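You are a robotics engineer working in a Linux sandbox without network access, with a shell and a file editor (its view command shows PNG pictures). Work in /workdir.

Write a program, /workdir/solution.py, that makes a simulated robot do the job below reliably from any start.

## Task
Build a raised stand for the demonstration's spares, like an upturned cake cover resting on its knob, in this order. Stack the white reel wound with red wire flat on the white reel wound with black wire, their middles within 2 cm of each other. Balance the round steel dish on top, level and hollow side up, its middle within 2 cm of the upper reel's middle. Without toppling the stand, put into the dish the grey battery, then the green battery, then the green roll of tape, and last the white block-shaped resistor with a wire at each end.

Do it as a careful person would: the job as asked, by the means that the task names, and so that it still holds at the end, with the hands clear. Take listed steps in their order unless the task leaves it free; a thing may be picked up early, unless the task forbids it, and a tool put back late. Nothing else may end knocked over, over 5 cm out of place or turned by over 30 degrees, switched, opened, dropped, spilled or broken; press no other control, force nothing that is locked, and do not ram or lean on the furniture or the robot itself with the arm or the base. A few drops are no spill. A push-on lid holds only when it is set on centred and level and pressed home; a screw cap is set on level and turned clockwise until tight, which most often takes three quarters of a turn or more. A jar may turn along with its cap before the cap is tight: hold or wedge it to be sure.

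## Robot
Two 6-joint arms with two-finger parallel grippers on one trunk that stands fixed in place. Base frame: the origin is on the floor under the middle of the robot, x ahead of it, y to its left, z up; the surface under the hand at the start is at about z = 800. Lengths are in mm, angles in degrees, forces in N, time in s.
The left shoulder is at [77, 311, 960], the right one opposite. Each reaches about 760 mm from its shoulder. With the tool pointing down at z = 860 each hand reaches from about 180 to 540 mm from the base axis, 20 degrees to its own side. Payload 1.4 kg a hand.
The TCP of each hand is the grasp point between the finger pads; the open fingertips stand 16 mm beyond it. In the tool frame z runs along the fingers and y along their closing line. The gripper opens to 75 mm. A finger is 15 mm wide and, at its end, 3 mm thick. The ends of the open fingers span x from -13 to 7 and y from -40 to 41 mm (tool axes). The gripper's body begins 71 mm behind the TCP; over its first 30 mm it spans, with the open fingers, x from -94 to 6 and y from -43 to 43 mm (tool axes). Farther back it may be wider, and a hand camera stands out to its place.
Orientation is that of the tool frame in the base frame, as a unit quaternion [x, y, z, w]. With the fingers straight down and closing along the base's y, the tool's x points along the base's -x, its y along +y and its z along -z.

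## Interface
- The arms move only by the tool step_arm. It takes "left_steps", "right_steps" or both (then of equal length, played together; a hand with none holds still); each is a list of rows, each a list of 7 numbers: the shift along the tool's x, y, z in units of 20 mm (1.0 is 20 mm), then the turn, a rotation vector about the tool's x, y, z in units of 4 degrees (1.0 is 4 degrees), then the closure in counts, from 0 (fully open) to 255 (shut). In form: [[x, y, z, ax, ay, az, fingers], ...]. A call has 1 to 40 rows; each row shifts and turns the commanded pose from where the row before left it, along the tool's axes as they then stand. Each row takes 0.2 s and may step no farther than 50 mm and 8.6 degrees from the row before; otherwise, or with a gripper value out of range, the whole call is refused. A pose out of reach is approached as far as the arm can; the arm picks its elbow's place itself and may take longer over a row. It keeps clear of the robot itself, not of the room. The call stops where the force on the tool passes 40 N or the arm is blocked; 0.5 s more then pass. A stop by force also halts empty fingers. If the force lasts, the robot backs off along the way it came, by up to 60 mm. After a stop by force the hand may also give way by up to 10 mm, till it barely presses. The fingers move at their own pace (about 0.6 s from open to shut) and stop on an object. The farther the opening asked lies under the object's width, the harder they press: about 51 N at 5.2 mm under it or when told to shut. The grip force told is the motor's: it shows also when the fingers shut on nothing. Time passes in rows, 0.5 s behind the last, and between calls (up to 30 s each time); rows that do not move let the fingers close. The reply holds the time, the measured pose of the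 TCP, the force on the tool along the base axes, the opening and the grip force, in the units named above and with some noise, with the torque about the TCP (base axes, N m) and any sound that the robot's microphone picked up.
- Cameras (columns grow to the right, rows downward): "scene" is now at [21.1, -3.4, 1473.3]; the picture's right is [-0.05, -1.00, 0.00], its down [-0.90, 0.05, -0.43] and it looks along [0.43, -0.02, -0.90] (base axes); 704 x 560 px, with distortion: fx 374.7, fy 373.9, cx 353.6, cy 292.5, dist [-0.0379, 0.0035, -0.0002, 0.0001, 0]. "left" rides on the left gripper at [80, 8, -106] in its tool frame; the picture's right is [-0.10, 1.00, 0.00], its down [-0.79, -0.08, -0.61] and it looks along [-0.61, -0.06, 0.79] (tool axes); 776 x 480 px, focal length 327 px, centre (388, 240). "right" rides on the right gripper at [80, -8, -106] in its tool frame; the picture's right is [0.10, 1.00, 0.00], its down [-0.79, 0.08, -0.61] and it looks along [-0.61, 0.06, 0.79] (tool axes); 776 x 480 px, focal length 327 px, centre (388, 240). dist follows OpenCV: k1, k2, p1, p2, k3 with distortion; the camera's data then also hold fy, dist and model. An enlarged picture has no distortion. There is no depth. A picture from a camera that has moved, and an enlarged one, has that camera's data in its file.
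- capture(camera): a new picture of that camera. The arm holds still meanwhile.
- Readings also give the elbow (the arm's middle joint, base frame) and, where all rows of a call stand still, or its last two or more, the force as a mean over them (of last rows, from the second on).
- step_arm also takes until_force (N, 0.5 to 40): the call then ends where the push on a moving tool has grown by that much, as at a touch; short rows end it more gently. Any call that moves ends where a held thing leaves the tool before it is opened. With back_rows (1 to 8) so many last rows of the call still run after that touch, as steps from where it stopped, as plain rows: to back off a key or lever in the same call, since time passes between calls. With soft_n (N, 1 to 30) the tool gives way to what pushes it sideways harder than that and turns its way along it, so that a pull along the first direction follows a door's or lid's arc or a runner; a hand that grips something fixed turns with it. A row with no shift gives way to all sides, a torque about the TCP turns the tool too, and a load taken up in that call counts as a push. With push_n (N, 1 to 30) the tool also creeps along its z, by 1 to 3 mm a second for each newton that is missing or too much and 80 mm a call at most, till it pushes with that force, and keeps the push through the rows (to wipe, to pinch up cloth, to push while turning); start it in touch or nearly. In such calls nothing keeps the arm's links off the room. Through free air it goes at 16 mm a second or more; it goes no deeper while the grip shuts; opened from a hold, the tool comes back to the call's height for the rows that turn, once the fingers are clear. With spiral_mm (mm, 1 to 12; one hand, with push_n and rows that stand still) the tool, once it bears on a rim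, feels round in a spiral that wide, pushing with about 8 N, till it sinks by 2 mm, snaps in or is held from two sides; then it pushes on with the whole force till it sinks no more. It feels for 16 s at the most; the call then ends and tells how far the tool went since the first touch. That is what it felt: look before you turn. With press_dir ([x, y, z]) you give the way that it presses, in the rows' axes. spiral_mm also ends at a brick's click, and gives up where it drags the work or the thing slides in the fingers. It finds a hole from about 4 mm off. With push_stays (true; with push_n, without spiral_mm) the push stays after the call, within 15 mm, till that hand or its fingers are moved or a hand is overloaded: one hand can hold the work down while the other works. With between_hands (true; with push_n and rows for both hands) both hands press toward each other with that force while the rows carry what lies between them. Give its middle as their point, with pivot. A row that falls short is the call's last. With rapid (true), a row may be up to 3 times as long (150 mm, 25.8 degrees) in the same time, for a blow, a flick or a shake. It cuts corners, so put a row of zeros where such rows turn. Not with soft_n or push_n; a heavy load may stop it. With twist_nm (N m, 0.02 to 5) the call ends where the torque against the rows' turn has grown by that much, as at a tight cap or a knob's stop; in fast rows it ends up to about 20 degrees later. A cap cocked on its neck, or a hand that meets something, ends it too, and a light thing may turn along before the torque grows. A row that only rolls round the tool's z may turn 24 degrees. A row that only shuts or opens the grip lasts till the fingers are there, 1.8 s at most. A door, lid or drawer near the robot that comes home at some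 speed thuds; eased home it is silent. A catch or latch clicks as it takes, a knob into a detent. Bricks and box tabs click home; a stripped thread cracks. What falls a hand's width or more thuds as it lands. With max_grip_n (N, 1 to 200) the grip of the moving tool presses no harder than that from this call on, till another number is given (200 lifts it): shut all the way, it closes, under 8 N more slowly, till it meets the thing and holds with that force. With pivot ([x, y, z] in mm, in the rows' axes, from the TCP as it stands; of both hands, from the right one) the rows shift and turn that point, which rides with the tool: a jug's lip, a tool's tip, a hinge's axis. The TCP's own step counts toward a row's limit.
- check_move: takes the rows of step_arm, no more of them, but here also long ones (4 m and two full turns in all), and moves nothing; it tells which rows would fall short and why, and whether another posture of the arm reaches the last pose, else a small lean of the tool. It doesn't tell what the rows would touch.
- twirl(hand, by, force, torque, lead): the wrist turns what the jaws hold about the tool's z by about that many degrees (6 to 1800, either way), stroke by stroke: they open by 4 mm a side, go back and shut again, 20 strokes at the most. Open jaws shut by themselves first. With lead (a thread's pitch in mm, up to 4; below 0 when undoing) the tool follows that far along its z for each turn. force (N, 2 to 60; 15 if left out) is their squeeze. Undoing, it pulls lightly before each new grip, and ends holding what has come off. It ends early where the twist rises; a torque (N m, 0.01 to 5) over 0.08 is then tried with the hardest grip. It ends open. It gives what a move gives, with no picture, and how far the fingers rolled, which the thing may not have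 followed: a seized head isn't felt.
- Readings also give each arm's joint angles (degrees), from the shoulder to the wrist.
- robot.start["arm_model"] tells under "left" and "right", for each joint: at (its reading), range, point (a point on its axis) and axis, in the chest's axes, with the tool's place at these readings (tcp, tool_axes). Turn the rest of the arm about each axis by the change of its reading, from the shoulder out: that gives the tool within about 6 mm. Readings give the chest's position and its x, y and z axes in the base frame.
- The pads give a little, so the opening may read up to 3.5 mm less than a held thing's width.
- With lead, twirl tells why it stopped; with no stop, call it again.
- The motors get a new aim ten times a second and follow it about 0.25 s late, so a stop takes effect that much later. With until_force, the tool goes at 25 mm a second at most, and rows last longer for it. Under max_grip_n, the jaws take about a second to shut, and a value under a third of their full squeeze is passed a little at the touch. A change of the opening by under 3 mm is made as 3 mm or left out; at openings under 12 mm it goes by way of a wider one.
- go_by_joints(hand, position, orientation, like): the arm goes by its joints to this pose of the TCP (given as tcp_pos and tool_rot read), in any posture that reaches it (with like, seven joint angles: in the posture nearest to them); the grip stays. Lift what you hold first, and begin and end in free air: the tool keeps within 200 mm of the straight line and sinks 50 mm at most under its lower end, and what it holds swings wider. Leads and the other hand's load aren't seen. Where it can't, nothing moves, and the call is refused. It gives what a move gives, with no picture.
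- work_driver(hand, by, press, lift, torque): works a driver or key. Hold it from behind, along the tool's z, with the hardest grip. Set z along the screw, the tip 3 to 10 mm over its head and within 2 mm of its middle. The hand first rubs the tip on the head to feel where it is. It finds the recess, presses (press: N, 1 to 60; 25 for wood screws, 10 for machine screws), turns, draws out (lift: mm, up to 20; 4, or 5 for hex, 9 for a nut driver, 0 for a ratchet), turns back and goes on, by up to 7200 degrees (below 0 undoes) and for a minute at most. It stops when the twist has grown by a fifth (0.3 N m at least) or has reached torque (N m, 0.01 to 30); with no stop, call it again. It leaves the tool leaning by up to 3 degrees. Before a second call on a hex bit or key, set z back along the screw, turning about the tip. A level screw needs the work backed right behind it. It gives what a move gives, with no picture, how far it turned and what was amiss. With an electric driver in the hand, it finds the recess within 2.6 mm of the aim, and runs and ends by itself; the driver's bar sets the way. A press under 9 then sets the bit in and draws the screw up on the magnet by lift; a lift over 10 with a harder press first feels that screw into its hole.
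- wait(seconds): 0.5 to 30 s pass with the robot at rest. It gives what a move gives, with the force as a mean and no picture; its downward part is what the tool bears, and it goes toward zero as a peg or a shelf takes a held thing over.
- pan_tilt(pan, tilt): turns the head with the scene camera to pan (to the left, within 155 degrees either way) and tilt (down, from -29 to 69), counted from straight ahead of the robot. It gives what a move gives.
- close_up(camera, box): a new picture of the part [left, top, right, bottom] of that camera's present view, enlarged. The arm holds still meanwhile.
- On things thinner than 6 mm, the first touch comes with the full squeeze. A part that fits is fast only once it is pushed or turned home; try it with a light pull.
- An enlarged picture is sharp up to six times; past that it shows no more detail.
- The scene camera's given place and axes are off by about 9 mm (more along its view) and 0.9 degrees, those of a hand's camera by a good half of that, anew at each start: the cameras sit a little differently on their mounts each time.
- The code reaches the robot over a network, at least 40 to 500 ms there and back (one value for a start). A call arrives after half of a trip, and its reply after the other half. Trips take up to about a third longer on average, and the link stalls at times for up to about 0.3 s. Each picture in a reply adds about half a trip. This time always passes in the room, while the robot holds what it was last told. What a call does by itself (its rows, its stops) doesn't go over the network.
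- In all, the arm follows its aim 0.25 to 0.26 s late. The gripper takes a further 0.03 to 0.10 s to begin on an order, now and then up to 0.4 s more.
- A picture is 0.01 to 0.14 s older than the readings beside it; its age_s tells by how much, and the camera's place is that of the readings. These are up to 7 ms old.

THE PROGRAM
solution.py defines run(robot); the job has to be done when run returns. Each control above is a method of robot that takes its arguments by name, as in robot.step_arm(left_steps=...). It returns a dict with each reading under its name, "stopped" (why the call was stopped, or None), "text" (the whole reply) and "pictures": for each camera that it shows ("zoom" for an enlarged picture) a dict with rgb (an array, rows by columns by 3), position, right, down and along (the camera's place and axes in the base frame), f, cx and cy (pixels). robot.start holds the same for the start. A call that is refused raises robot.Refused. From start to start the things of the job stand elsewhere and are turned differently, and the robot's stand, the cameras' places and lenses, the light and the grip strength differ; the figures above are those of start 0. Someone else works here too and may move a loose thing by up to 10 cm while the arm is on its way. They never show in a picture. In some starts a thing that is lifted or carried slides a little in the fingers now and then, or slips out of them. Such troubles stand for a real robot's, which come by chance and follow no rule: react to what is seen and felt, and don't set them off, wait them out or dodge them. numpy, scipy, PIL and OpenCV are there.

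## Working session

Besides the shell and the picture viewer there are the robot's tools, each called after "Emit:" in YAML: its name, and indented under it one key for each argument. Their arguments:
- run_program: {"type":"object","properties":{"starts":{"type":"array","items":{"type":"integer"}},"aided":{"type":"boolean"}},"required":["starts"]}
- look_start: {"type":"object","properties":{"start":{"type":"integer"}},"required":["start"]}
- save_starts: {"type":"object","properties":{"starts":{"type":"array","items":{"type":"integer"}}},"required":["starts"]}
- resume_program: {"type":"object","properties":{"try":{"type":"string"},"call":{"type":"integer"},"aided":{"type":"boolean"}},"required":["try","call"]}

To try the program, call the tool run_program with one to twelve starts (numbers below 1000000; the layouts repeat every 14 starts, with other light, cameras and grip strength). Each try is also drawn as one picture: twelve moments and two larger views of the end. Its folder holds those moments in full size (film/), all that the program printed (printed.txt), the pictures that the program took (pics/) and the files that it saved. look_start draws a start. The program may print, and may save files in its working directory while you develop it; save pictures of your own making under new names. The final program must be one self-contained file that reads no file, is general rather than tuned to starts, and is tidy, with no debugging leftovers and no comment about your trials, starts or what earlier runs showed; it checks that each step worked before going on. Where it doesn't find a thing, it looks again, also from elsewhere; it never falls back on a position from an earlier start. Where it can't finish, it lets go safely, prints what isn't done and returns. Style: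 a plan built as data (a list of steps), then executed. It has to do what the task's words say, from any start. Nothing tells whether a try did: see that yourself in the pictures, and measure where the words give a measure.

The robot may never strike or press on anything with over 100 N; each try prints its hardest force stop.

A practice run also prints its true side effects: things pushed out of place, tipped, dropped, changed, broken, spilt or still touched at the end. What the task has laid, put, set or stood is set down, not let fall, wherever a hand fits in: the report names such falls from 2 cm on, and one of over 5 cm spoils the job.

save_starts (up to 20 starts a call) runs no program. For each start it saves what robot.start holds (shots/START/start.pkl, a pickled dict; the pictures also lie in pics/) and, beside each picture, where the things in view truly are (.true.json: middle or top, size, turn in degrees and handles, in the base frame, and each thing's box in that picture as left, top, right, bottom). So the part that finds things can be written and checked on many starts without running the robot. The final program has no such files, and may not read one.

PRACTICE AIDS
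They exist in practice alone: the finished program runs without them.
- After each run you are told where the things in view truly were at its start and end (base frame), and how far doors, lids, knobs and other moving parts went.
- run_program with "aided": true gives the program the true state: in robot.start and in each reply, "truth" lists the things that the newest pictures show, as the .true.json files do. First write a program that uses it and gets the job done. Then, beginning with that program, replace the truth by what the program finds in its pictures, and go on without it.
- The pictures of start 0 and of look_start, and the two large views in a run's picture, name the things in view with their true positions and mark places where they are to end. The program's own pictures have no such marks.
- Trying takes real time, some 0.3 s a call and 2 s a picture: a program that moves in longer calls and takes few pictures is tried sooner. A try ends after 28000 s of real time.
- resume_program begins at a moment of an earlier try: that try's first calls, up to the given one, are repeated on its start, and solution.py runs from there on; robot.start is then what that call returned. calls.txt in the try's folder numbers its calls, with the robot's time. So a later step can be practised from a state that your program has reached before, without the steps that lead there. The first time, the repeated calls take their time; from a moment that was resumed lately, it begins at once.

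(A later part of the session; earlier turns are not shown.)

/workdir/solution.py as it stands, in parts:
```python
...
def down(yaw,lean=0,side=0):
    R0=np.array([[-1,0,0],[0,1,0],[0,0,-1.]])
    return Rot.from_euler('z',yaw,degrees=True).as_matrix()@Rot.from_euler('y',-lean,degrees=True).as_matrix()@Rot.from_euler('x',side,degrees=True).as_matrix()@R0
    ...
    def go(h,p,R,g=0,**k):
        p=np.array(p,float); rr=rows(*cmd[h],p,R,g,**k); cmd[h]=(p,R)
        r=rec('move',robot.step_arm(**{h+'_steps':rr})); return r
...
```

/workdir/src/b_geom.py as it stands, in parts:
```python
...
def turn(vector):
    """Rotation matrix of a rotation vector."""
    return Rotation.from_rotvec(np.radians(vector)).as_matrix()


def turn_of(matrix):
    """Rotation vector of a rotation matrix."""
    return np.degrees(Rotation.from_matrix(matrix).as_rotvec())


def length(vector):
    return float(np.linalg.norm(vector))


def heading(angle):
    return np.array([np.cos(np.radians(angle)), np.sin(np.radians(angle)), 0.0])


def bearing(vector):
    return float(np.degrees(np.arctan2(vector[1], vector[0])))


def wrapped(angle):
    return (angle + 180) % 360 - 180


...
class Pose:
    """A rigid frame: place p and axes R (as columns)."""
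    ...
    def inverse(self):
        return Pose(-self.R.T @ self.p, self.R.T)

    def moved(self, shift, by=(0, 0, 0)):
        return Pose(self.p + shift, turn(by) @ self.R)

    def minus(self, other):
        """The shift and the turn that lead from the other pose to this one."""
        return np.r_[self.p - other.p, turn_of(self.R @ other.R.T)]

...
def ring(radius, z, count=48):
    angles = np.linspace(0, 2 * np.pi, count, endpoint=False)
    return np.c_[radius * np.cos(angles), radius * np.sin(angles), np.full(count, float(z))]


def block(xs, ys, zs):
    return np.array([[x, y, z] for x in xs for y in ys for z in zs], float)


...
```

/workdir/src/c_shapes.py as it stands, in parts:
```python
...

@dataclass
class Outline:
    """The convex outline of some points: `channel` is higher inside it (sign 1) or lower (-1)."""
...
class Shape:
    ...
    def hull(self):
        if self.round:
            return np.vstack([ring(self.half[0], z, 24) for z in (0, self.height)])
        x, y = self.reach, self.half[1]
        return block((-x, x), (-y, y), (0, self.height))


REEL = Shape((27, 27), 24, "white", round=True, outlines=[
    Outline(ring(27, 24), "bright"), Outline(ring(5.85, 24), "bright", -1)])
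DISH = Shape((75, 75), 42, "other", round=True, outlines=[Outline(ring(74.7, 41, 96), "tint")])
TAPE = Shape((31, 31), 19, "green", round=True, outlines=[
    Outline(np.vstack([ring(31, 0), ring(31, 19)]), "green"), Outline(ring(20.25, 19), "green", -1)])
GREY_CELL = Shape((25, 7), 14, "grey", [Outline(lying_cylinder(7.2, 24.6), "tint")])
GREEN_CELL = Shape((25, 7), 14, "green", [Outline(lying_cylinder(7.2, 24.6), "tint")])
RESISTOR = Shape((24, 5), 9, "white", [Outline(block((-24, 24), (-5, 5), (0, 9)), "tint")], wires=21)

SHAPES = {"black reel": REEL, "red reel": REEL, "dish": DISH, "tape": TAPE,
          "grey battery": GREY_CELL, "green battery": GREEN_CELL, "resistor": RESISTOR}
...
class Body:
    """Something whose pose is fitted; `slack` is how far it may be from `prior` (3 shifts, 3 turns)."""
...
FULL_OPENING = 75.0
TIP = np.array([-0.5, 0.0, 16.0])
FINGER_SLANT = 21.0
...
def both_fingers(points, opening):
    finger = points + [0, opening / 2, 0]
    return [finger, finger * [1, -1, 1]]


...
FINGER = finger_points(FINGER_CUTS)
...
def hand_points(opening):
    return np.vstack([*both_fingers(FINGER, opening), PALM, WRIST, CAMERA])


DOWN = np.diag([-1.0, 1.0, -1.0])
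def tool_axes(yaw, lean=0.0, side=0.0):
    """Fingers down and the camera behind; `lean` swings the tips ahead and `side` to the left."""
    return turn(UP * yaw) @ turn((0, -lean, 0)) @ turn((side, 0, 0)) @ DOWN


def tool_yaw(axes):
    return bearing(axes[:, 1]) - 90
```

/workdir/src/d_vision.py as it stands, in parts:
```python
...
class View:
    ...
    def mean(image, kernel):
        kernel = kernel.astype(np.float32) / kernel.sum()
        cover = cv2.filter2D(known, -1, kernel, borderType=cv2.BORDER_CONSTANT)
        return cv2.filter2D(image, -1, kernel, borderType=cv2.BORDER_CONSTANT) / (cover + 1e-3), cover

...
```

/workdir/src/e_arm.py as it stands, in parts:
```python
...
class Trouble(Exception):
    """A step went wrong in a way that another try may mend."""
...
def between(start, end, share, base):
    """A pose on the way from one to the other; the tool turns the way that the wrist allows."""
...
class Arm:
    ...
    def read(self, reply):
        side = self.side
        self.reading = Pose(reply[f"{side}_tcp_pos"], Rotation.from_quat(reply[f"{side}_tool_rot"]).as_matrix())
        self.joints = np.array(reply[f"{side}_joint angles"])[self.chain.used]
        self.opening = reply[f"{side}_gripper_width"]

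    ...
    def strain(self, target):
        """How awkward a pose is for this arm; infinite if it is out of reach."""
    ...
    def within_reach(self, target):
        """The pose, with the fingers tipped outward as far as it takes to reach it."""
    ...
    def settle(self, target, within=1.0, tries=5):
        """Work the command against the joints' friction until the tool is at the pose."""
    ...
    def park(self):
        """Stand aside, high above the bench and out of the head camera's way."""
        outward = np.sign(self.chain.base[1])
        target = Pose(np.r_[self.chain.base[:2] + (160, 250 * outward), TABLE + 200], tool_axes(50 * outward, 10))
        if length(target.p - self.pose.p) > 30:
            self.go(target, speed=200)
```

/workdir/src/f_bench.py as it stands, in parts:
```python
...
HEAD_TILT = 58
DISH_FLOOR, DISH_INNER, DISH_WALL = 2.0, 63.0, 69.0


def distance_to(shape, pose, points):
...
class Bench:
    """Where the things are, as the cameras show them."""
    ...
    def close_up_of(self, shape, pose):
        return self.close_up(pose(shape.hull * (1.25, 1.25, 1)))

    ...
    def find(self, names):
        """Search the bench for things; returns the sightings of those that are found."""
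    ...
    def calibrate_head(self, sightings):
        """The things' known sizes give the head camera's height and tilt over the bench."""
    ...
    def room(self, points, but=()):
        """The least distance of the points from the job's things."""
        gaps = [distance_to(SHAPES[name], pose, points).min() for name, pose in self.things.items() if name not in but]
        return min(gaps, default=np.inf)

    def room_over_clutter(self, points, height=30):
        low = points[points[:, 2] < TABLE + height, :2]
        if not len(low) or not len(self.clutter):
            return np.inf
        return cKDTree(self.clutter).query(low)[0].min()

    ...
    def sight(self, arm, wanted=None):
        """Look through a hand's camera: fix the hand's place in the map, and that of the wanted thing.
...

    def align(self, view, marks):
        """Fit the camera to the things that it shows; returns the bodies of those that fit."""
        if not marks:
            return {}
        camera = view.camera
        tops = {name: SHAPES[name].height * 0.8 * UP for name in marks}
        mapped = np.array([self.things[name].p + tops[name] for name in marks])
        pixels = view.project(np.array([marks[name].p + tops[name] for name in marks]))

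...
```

```bash
cd /workdir; cat > src/g_plan.py <<'E'


# ---------------------------------------------------------------- choosing grips and places

@dataclass
class Grip:
    """A way to hold a thing: the tool in the thing's frame, and the openings before and after."""
    tool: Pose
    width: float
    wide: float
    loose: float
    cost: float


def lowest_tip(tool, opening):
    return tool(np.vstack(both_fingers(FINGER[:16], opening)))[:, 2].min()


def grips(shape):
    """The grips for a shape: the pads on its middle, the fingertips just above what it rests on."""
    up_the_pad = -np.array([np.sin(np.radians(FINGER_SLANT)), 0, np.cos(np.radians(FINGER_SLANT))])
    if shape is DISH:
        for lean in (10, 20):
            for sign in (1, -1):
                axes = tool_axes(0, lean, -sign * DISH_GRIP_SLOPE)
                pad = np.array([0, sign * (DISH_WALL + 0.5), 31])
                yield Grip(Pose(pad - axes @ (TIP + 10 * up_the_pad), axes), 3, 28, 24, abs(lean - 15) / 10)
        return
    width = 2 * shape.half[1]
    wide = min(width + 18, FULL_OPENING)
    tip_gap = 4.5 if shape.round else 1.8
    for lean in (10, 16, 22, 28, 34, 40):
        for side in (0,) if shape.round else (0, -7, 7, -13, 13):
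            axes = tool_axes(0, lean, side)
            tool = Pose(shape.height / 2 * UP - axes @ TIP, axes)
            depth = (lowest_tip(tool, wide) - tip_gap) / (axes @ up_the_pad)[2]
            if depth > (0.5 if shape is RESISTOR else 1.5) or side == 0:
                cost = abs(lean - 16) / 12 + abs(side) / 4
                yield Grip(tool.moved(-depth * axes @ up_the_pad), width, wide, width + 7, cost)


def yaws_about(outward, step=15):
    return [outward + turned for turned in range(-105, 106, step)]


def crowding(room, wanted, least):
    """The cost of having less room than wanted."""
    return np.inf if room < least else 6 * (max(0, wanted - room) / (wanted - least)) ** 2


@dataclass
class Spot:
    """A pose to leave a thing in, and what speaks against it."""
    pose: Pose
    cost: float = 0.0


class Planner:
    """Finds the hand, the grip and the turn of the wrist that leave the most room and reach to spare."""

    def __init__(self, bench):
        self.bench = bench

    def hand_room(self, tool, opening, name):
        """Room round a hand that comes down to this pose from above."""
        points = tool(hand_points(opening))
        swept = np.vstack([points + rise * UP for rise in (0, 12, 25, 40, 60, 80)])
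        above_bench = points[len(FINGER) * 2:, 2].min() - TABLE
        return min(self.bench.room(swept, but=[name]), above_bench)

    def cost(self, arm, tool, opening, name, wanted=14, least=3):
        cost = crowding(self.hand_room(tool, opening, name), wanted, least)
        if cost < np.inf:
            cost += arm.strain(tool.moved(12 * UP))
        if cost < np.inf and name == "dish":
            cost += arm.strain(tool.moved(45 * UP))
        if cost < np.inf:
            cost += min(crowding(self.bench.room_over_clutter(tool(hand_points(opening))), 15, 0), 6)
        return cost

    def take_at(self, arm, name, grip, pose=None):
        """The cheapest way to use this grip on a thing: the cost, and the thing's frame for it."""
        pose = pose or self.bench.things[name]
        if SHAPES[name].round:
            frames = [Pose(pose.p, turn(UP * yaw)) for yaw in yaws_about(bearing(pose.p - arm.chain.base))]
        else:
            frames = [pose, Pose(pose.p, turn(UP * 180) @ pose.R)]
        return min(((self.cost(arm, frame @ grip.tool, grip.wide, name) + grip.cost, frame) for frame in frames),
                   key=lambda option: option[0])

    def leave_at(self, arm, name, grip, spots):
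        """The cheapest of the spots for a thing held with this grip."""
        best = (np.inf, None)
        for spot in sorted(spots, key=lambda spot: spot.cost)[:400]:
            if spot.cost >= best[0]:
                break
            tool = rest_on(spot.pose, name, grip.tool.inverse(), grip.loose)
            cost = spot.cost + self.cost(arm, tool, grip.loose, name, wanted=8, least=1)
            best = min(best, (cost, spot), key=lambda option: option[0])
        return best

    def choose(self, name, spots_for):
        """The arm, grip and frame for taking a thing to one of its spots; None if there is no way."""
        options = [(*self.take_at(arm, name, grip), arm, grip) for arm in self.bench.arms
                   if length((self.bench.things[name].p - arm.chain.base)[:2]) < 720 for grip in grips(SHAPES[name])]
        best, spots = (np.inf, None), {}
        for cost, frame, arm, grip in sorted(options, key=lambda option: option[0]):
            if cost >= best[0]:
                break
            if arm not in spots:
                spots[arm] = spots_for(arm)
            floor = min((spot.cost for spot in spots[arm]), default=0)
            cost += self.leave_at(arm, name, grip, spots[arm])[0] - floor
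            best = min(best, (cost, (arm, grip, frame)), key=lambda option: option[0])
        return best[1]

    def on_top(self, support):
        """Spots on the middle of another thing."""
        def spots(arm):
            place = self.bench.things[support].p + SHAPES[support].height * UP
            return [Spot(Pose(place, turn(UP * yaw))) for yaw in yaws_about(bearing(place - arm.chain.base))]
        return spots

    def aside(self, name, away_from):
        """Bare spots of the bench near a thing, well away from a point."""
        def spots(arm):
            bench, found = self.bench, []
            for place in np.c_[bench.bare, np.full(len(bench.bare), TABLE)][::7]:
                reach = length((place - arm.chain.base)[:2])
                if length((place - away_from)[:2]) > 175 and 270 < reach < 470 and bench.room(place[None], [name]) > 65:
                    pose = Pose(place, turn(UP * bearing(place - arm.chain.base)))
                    found.append(Spot(pose, length(place - bench.things[name].p) / 50))
            return found
        return spots

    def in_dish(self, name):
        """Spots in the dish: the tape in the middle and the others round it, so that the load stays balanced."""
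        def spots(arm):
            dish, shape, found = self.bench.things["dish"], SHAPES[name], []
            outward = bearing(dish.p - arm.chain.base)
            radius, angle = DISH_SEATS[name]
            seat = radius * heading(outward + angle)
            body = shape.skin
            places = [step for step in block(*[np.arange(-48, 49, 4.0)] * 2, (0,)) if length(step) < 49]
            for place in places:
                along = outward + wrapped(2 * (bearing(place) + 90 - outward)) / 2
                for yaw in yaws_about(outward, 21) if shape.round else (along - 15, along, along + 15, outward):
                    pose = Pose(dish.p + place + DISH_FLOOR * UP, turn(UP * yaw))
                    points = pose(body)
                    to_wall = DISH_INNER - np.hypot(*(points - dish.p)[:, :2].T).max()
                    if to_wall < 0:
                        continue
                    cost = length(place - seat) / 4 + crowding(to_wall, 4, 0) / 2
                    cost += crowding(self.bench.room(points, but=[name, "dish"]), 6, 0.5)
                    if shape is TAPE or shape is RESISTOR:
                        found.append(Spot(pose, cost))
                        continue
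                    axis = Pose(shape.height / 2 * UP)
                    found += [Spot(pose @ axis @ Pose(R=turn((roll, 0, 0))) @ axis.inverse(), cost + abs(roll) / 20)
                              for roll in (0, -10, 10, -20, 20)]
            if name != "tape" and self.bench.in_dish("tape"):
                found += [Spot(spot.pose, 12) for spot in self.on_top("tape")(arm)]
            return [spot for spot in found if spot.cost < np.inf]
        return spots


def rest_on(spot, name, in_hand, opening):
    """The tool's pose that rests a held thing in a spot, with the opened fingertips no lower than it."""
    shape = SHAPES[name]
    tool = spot @ in_hand.inverse()
    foot = spot(shape.height / 2 * UP)[2] - shape.height / 2
    return tool.moved(UP * max(0, foot + 0.5 - lowest_tip(tool, opening)))
E
cat > src/h_job.py <<'E'


# ---------------------------------------------------------------- the job

SPARES = ("grey battery", "green battery", "tape", "resistor")


class Job:
    """The moves that the plan's steps are made of, and the checks on them."""

    def __init__(self, robot):
        self.arms = [Arm(robot, side) for side in ("left", "right")]
        for arm in self.arms:
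            arm.go(arm.within_reach(Pose(np.r_[arm.pose.p[:2], TABLE + 200], arm.pose.R)))
            arm.park()
        self.bench = Bench(robot, self.arms)
        self.planner = Planner(self.bench)
        self.bench.calibrate_head(self.bench.find(list(SHAPES)))

    def travel(self, arm, goal):
        """Go to a pose over the things in between, no higher than it takes to clear them."""
        start, goal = arm.pose, arm.within_reach(goal)
        shape = hand_points(arm.aperture if arm.aperture else arm.opening)
        if arm.load:
            shape = np.vstack([shape, arm.in_hand(SHAPES[arm.load].skin)])
        margin = 18 if arm.sighted else 40
        for level in np.arange(min(start.p[2], goal.p[2]), TABLE + 220, 10):
            ends = [arm.within_reach(pose.moved(UP * max(0, level - pose.p[2]))) for pose in (start, goal)]
            points = np.vstack([between(*ends, share, arm.chain.base)(shape) for share in np.linspace(0, 1, 25)])
            if min(self.bench.room(points), self.bench.room_over_clutter(points, 45)) > margin:
                break
        way = [pose for pose, end in zip(ends, (start, goal)) if pose.p[2] > end.p[2] + 1]
        arm.go(*way, goal, speed=110 if arm.load else 160)

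    def get_bearings(self, arm):
        """A first look from high up, at several things at once."""
        base = arm.chain.base
        near = sorted((pose.p for pose in self.bench.things.values()), key=lambda p: length((p - base)[:2]))[:3]
        way = (np.mean(near, 0) - base) * (1, 1, 0)
        for turned in (0, 15, -15):
            place = np.r_[(base + way * min(1 - 40 / length(way), 400 / length(way)))[:2], TABLE + 160]
            self.travel(arm, Pose(place, tool_axes(bearing(way) + turned, 10)))
            if self.bench.sight(arm) and arm.mount_known:
                return
        raise Trouble(f"the {arm.side} hand can't make out where it is")

    def approach(self, name, spots_for):
        """Bring an open hand round a thing, looking again on the way down."""
        bench = self.bench
        for _ in range(4):
            choice = self.planner.choose(name, spots_for)
            if choice is None:
                return None
            arm, grip, frame = choice
            for other in self.arms:
                if other is not arm:
                    self.withdraw(other)
            if not (arm.sighted and arm.mount_known):
                self.get_bearings(arm)
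            planned = bench.things[name]
            arm.aperture = grip.wide
            self.travel(arm, (frame @ grip.tool).moved(65 * UP))
            for rise in (SHAPES[name].height / 2 + 18, 0, None):
                if not bench.sight(arm, name) and rise is not None:
                    raise Trouble(f"the {name} isn't where it was")
                change = bench.things[name].minus(planned)
                spin = 0 if SHAPES[name].round else wrapped(2 * change[5]) / 2
                if length(change[:3]) > 8 or abs(spin) > 12:
                    arm.go(arm.within_reach(Pose(np.r_[arm.pose.p[:2], (frame @ grip.tool).p[2] + 65], arm.pose.R)))
                    break
                tool = frame.moved(change[:3], UP * spin) @ grip.tool
                if rise is not None:
                    arm.go(arm.within_reach(tool.moved(rise * UP)), speed=60)
                arm.settle(arm.within_reach(tool.moved((rise or 0) * UP)), 2.0 if rise else 1.0)
            else:
                return arm, grip, frame.moved(change[:3], UP * spin)
        raise Trouble(f"the {name} doesn't stay in one place")

    def check_hold(self, arm, grip):
        if not max(grip.width - 5, 0.25) < arm.opening < grip.width + 4:
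            raise Trouble(f"the {arm.load} isn't in the hand")

    def move(self, name, spots_for, support=None, gap=0.5):
        """Take a thing to the best of its spots and set it down; False if no hand can."""
        bench, shape = self.bench, SHAPES[name]
        held = self.approach(name, spots_for)
        if held is None:
            return False
        arm, grip, frame = held
        spots = spots_for(arm)
        anchor = bench.things.get(support)
        arm.in_hand = arm.pose.inverse() @ frame
        arm.in_hand = Pose(arm.in_hand.p * (1, 0, 1), grip.tool.R.T) if shape is not DISH else arm.in_hand
        arm.grip(0, force=200 if shape is DISH else 30)
        arm.load = name
        del bench.things[name]
        self.check_hold(arm, grip)
        arm.go(arm.within_reach(arm.pose.moved(30 * UP)), speed=50)
        self.check_hold(arm, grip)
        bench.sight(arm)
        if shape is DISH:
            bench.watch_dish(arm)
        spot = self.planner.leave_at(arm, name, grip, spots)[1].pose

        def target(rise):
            follow = bench.things[support].p - anchor.p if support else np.zeros(3)
            tool = rest_on(spot.moved(follow), name, arm.in_hand, grip.loose)
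            return arm.within_reach(tool.moved((gap + rise) * UP))

        heights = (70, 20, 0) if support == "dish" else (35, 10, 0)
        self.travel(arm, target(heights[0]))
        for rise in (*heights[1:], None):
            self.check_hold(arm, grip)
            if shape is DISH:
                bench.watch_dish(arm)
            else:
                bench.sight(arm, support if rise == heights[1] or support == "dish" else None)
            if rise is not None:
                arm.go(target(rise), speed=45)
            arm.settle(target(rise or 0), 2.0 if rise else 1.2)
        self.check_hold(arm, grip)
        bench.things[name] = spot.moved(bench.things[support].p - anchor.p if support else np.zeros(3))
        arm.grip(grip.loose, force=200)
        arm.load = None
        arm.go(arm.within_reach(arm.pose.moved(70 * UP)), speed=60)
        return True

    def withdraw(self, arm):
        if length((arm.pose.p - arm.chain.base)[:2] - (160, 250 * np.sign(arm.chain.base[1]))) > 40:
            inward = (arm.chain.base - arm.pose.p) * (1, 1, 0)
            arm.go(arm.within_reach(Pose(np.r_[arm.pose.p[:2], max(arm.pose.p[2], TABLE + 150)], arm.pose.R)))
            arm.aperture = FULL_OPENING
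            arm.park()

    def make_room(self):
        bench = self.bench
        stand = bench.things["black reel"].p
        for name in SPARES:
            dish = bench.things["dish"]
            bench.things["dish"] = Pose(stand + 2 * REEL.height * UP)
            cost = min(self.planner.take_at(arm, name, grip)[0] for arm in self.arms for grip in grips(SHAPES[name]))
            bench.things["dish"] = dish
            print(name, "cost", cost)
            if cost > 5:
                self.move(name, self.planner.aside(name, stand))


def run(robot):
    job = Job(robot)
    job.move("red reel", job.planner.on_top("black reel"), "black reel")
    job.make_room()
    job.move("dish", job.planner.on_top("red reel"), "red reel")
    for name in SPARES:
        job.withdraw(job.arms[0]); job.withdraw(job.arms[1])
        job.bench.close_up_of(DISH, job.bench.things["dish"])
        job.move(name, job.planner.in_dish(name), "dish", gap=3)
    job.withdraw(job.arms[0]); job.withdraw(job.arms[1])
    job.bench.close_up_of(DISH, job.bench.things["dish"])
E
python3 - <<'E'
s=open('/workdir/src/c_shapes.py').read()
s=s.replace('''        return block((-x, x), (-y, y), (0, self.height))
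''','''        return block((-x, x), (-y, y), (0, self.height))

    @property
    def skin(self):
        """Points spread over the thing's sides, for keeping it clear of others."""
        if self.round:
            return np.vstack([self.hull, ring(self.half[0] / 2, 0, 8)])
        x, y = self.half
        wires = block(np.linspace(-self.reach, self.reach, 15), (0,), (self.height / 2,))
        return np.vstack([block(np.linspace(-x, x, 7), (-y, y), (0, self.height)), wires])
''')
open('/workdir/src/c_shapes.py','w').write(s)
s=open('/workdir/src/f_bench.py').read()
s=s.replace('''    def align(self''','''    def watch_dish(self, arm):
        """Measure the carried dish with the head camera, which also sees the stand."""
        body = Body(arm.pose @ arm.in_hand, (5, 5, 5, 5, 5, 0), DISH.outlines)
        fit([(self.close_up_of(DISH, body.pose), body)], (30, 20, 12, 8, 5, 3, 2))
        if body.match > 0.5:
            arm.in_hand = arm.pose.inverse() @ body.pose
        return body.match > 0.5

    def align(self''')
s=s.replace("63.0, 69.0\n","63.0, 69.0\nDISH_GRIP_SLOPE = 12\n")
open('/workdir/src/f_bench.py','w').write(s)
s=open('/workdir/src/g_plan.py').read()
s=s.replace('''@dataclass
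class Grip''','''# Seats in the dish: distance from its middle, and direction counted from the arm's.
DISH_SEATS = {"grey battery": (45, -140), "green battery": (45, -40), "tape": (4, -90), "resistor": (38, 90)}


@dataclass
class Grip''')
open('/workdir/src/g_plan.py','w').write(s)
E
cat > dev/hook.py <<'E'


# ---- development hooks
import pickle, time, traceback
np.set_printoptions(precision=1, suppress=True, linewidth=200)
_LOG=[]; _T={'t':0,'truth':{}}
_NAMES={'red reel of hook-up wire':'red reel','black reel of hook-up wire':'black reel','steel parts dish':'dish','insulating tape':'tape','grey penlight cell':'grey battery','green penlight cell':'green battery','cement power resistor':'resistor'}
class _Spy:
    def __init__(s,r): s._r=r; s.start=r.start; s.Refused=r.Refused; s.n=0
    def __getattr__(s,k):
        def f(**a):
            r=getattr(s._r,k)(**a); s.n+=1; _T['n']=s.n
            _T['t']=r.get('t',_T['t'])
            for t in r.get('truth') or []:
                if t['name'] in _NAMES: _T['truth'][_NAMES[t['name']]]=t
            if r.get('stopped'): _p('STOPPED',r['stopped'])
            for line in r['text'].split('\n'):
                if 'sound' in line or 'heard' in line: _p('SOUND',line)
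            _LOG.append((k,a,{x:({c:{u:w for u,w in p.items() if u!='rgb'} for c,p in y.items()} if x=='pictures' else y) for x,y in r.items() if x!='text'}))
            return r
        return f
def _p(*a): print(f"[{_T.get('n',0)} {_T['t']:.0f}s]",*a)
def _tr(n):
    t=_T['truth'].get(n)
    return '' if not t else f"| true {t['centre']} z{t['foot_top_z'][0]:.0f} tilt {t['tilt']} yaw {t['yaw']}"
def _wrap(cls,name,after):
    if not hasattr(cls,name): return
    f=getattr(cls,name)
    def g(self,*a,**k):
        pre=self.pose if cls is Arm else (a[0].pose if a and isinstance(a[0],Arm) else None)
        ih=a[0].in_hand if a and isinstance(a[0],Arm) else None
        t=time.process_time(); r=f(self,*a,**k); after(self,a,r,pre,ih,time.process_time()-t); return r
    setattr(cls,name,g)
def _sight(s,a,r,pre,ih,dt):
    arm=a[0]; w=a[1] if len(a)>1 else None
    o=f"  sight {arm.side} {w} {r} fix {arm.pose.minus(pre)} marks {_T.pop('marks','')}"
    if w and w in s.things: o+=f" at {s.things[w].p} {_tr(w)}"
    if arm.load:
        at=arm.pose@arm.in_hand; o+=f" load {_T.pop('load','')} d{arm.in_hand.minus(ih)} at {at.p} tilt {at.tilt:.1f} {_tr(arm.load)}"
    _p(o)
_wrap(Bench,'sight',_sight)
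_wrap(Bench,'align',lambda s,a,r,*_: _T.update(marks=' '.join(f"{n[:5]}:{b.match:.1f}{'*' if b.slack[0]>2 else ''}" for n,b in r.items())))
_wrap(Bench,'measure_load',lambda s,a,r,*_: _T.update(load=r))
_wrap(Bench,'watch_dish',lambda s,a,r,pre,ih,dt: _p('  watch',r,a[0].in_hand.minus(ih),(a[0].pose@a[0].in_hand).p,f"tilt {(a[0].pose@a[0].in_hand).tilt:.1f}",_tr('dish')))
def _map(s,a,r,*_):
    for n,p in s.things.items():
        key=(n,tuple(np.round(p.p/3)))
        if key not in _T.setdefault('shown',set()): _T['shown'].add(key); _p('  map',n,p.p,f'yaw {p.yaw:.0f} tilt {p.tilt:.1f}',_tr(n))
    if len(s.things)<7: _p('  MISSING',set(SHAPES)-set(s.things))
_wrap(Bench,'calibrate_head',_map); _wrap(Bench,'survey',_map)
_wrap(Arm,'settle',lambda s,a,r,pre,ih,dt: _p('  settle',pre.minus(a[0])[:3],'->',s.pose.minus(a[0]),'lead',s.command.minus(s.reading)[:3]) if length(s.pose.minus(a[0])[:3])>a[1]+.5 or _VERBOSE else 0)
_wrap(Arm,'grip',lambda s,a,r,pre,ih,dt: _p('  grip',s.side,a,s.opening,'moved',s.pose.minus(pre)[:3]))
def _axes(R): t=turn_of(turn(-UP*tool_yaw(R))@R@DOWN); return f"yaw {wrapped(tool_yaw(R)):.0f} lean {-t[1]:.0f} side {t[0]:.0f}"
_wrap(Planner,'choose',lambda s,a,r,pre,ih,dt: _p('choose',a[0],None if r is None else (r[0].side,_axes((r[2]@r[1].tool).R),f"room {s.hand_room(r[2]@r[1].tool,r[1].wide,a[0]):.0f}"),f'{dt:.1f}s'))
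_VERBOSE=True
_run=run
def run(robot):
    try: _run(_Spy(robot))
    except Exception: traceback.print_exc(file=__import__('sys').stdout)
    pickle.dump(_LOG,open('log.pkl','wb'))
    for n in SHAPES:
        if n in _T['truth']: print(n,_tr(n))
    print('\n'*3+' '*1500+'\n.')
E
cat > build <<'E'
#!/bin/bash
cd /workdir; cat src/*.py > solution.py; [ "$1" = final ] || cat dev/hook.py >> solution.py; python3 -m py_compile solution.py && wc -l solution.py
E
chmod +x build; ./build
```

```text
1270 solution.py
```

Emit:
run_program:
  starts: [0]
  aided: true

```text
start 0: the program ran to its end; ended at 328 s after 239 calls; force stops 0; side effects: none; picture: runs/007_start0/film.png
truly, at the start (base frame, mm): red reel of hook-up wire middle [477.0, 265.0, 812.0], turned -150.0 degrees; black reel of hook-up wire middle [454.0, 7.0, 812.0], turned 18.0 degrees; steel parts dish middle [430.0, 130.0, 821.0], turned -90.0 degrees; green penlight cell middle [335.0, -314.0, 807.0], turned 136.0 degrees; insulating tape middle [507.0, -126.0, 809.0], turned -50.0 degrees; cement power resistor middle [359.0, -188.0, 804.0], turned -11.0 degrees; calculator clear key middle [591.0, -141.0, 816.0], slid to -0.0 (shut 0.0, open 2.0); calculator zero key middle [591.0, -164.0, 816.0], slid to -0.0 (shut 0.0, open 2.0); calculator equals key middle [591.0, -187.0, 816.0], slid to -0.0 (shut 0.0, open 2.0); calculator plus key middle [591.0, -210.0, 816.0], slid to -0.0 (shut 0.0, open 2.0); calculator one key middle [614.0, -141.0, 816.0], slid to -0.0 (shut 0.0, open 2.0); calculator two key middle [614.0, -164.0, 816.0], slid to -0.0 (shut 0.0, open 2.0); calculator three key middle [614.0, -187.0, 816.0], slid to -0.0 (shut 0.0, open 2.0); calculator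 minus key middle [614.0, -210.0, 816.0], slid to -0.0 (shut 0.0, open 2.0)
truly, at the end (base frame, mm): red reel of hook-up wire middle [527.0, 53.0, 812.0], turned -178.0 degrees; black reel of hook-up wire middle [469.0, 23.0, 813.0], turned 23.0 degrees; steel parts dish middle [427.0, -21.0, 834.0], turned -36.0 degrees; grey penlight cell middle [391.0, -53.0, 817.0], turned 133.0 degrees; green penlight cell middle [522.0, -9.0, 807.0], turned -118.0 degrees; insulating tape middle [400.0, -12.0, 832.0], turned -53.0 degrees; cement power resistor middle [441.0, 6.0, 864.0], turned 46.0 degrees
truly, parts that move: calculator clear key slides from 0 (shut) to 2 (open) mm: -0 at the start, -0 to -0 on the way, -0 at the end; calculator zero key slides from 0 (shut) to 2 (open) mm: -0 at the start, -0 to -0 on the way, -0 at the end; calculator equals key slides from 0 (shut) to 2 (open) mm: -0 at the start, -0 to -0 on the way, -0 at the end; calculator plus key slides from 0 (shut) to 2 (open) mm: -0 at the start, -0 to -0 on the way, -0 at the end; calculator one key slides from 0 (shut) to 2 (open) mm: -0 at the start, -0 to -0 on the way, -0 at the end; calculator two key slides from 0 (shut) to 2 (open) mm: -0 at the start, -0 to -0 on the way, -0 at the end; calculator three key slides from 0 (shut) to 2 (open) mm: -0 at the start, -0 to -0 on the way, -0 at the end; calculator minus key slides from 0 (shut) to 2 (open) mm: -0 at the start, -0 to -0 on the way, -0 at the end
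0.6] tilt 0.2 | true [444.0, 14.0, 892.0] z887 tilt 0 yaw 42.0
[228 312s]   settle [3.  0.7 6.6] -> [-1.5 -1.2  4.2 -0.1  0.   0. ] lead [-10.1  -5.2 -18.2]
[229 312s]   sight right dish False fix [0. 0. 0. 0. 0. 0.] marks  at [457.2   4.4 848. ] | true [424.0, -22.0, 837.0] z792 tilt 15 yaw -37.0 load False d[0. 0. 0. 0. 0. 0.] at [447.7  11.2 876.4] tilt 0.1 | true [442.0, 14.0, 879.0] z874 tilt 0 yaw 43.0
[234 318s]   settle [-1.5 -1.2  4.2] -> [ 0.7  0.5  3.3  0.1 -0.   0. ] lead [-11.5  -6.8 -17.3]
[235 320s]   grip right (17,) 17.0 moved [ -6.   -4.5 -11.9]
black reel | true [469.0, 23.0, 813.0] z800 tilt 1 yaw 23.0
red reel | true [527.0, 53.0, 812.0] z800 tilt 0 yaw -178.0
dish | true [427.0, -21.0, 834.0] z785 tilt 20 yaw -36.0
tape | true [400.0, -12.0, 832.0] z811 tilt 20 yaw -53.0
grey battery | true [391.0, -53.0, 817.0] z806 tilt 143 yaw 133.0
green battery | true [522.0, -9.0, 807.0] z800 tilt 90 yaw -118.0
resistor | true [441.0, 6.0, 864.0] z838 tilt 71 yaw 46.0



                                                                                                                                                                                                                                                                                                                                                                                                                                                                                                                                                                                                                                                                                                                                                                                                                                                                                                                                                                                                                                                                                                                                                                                                                                                                                                                                                                                                                                                           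                                                                                                 
.
```

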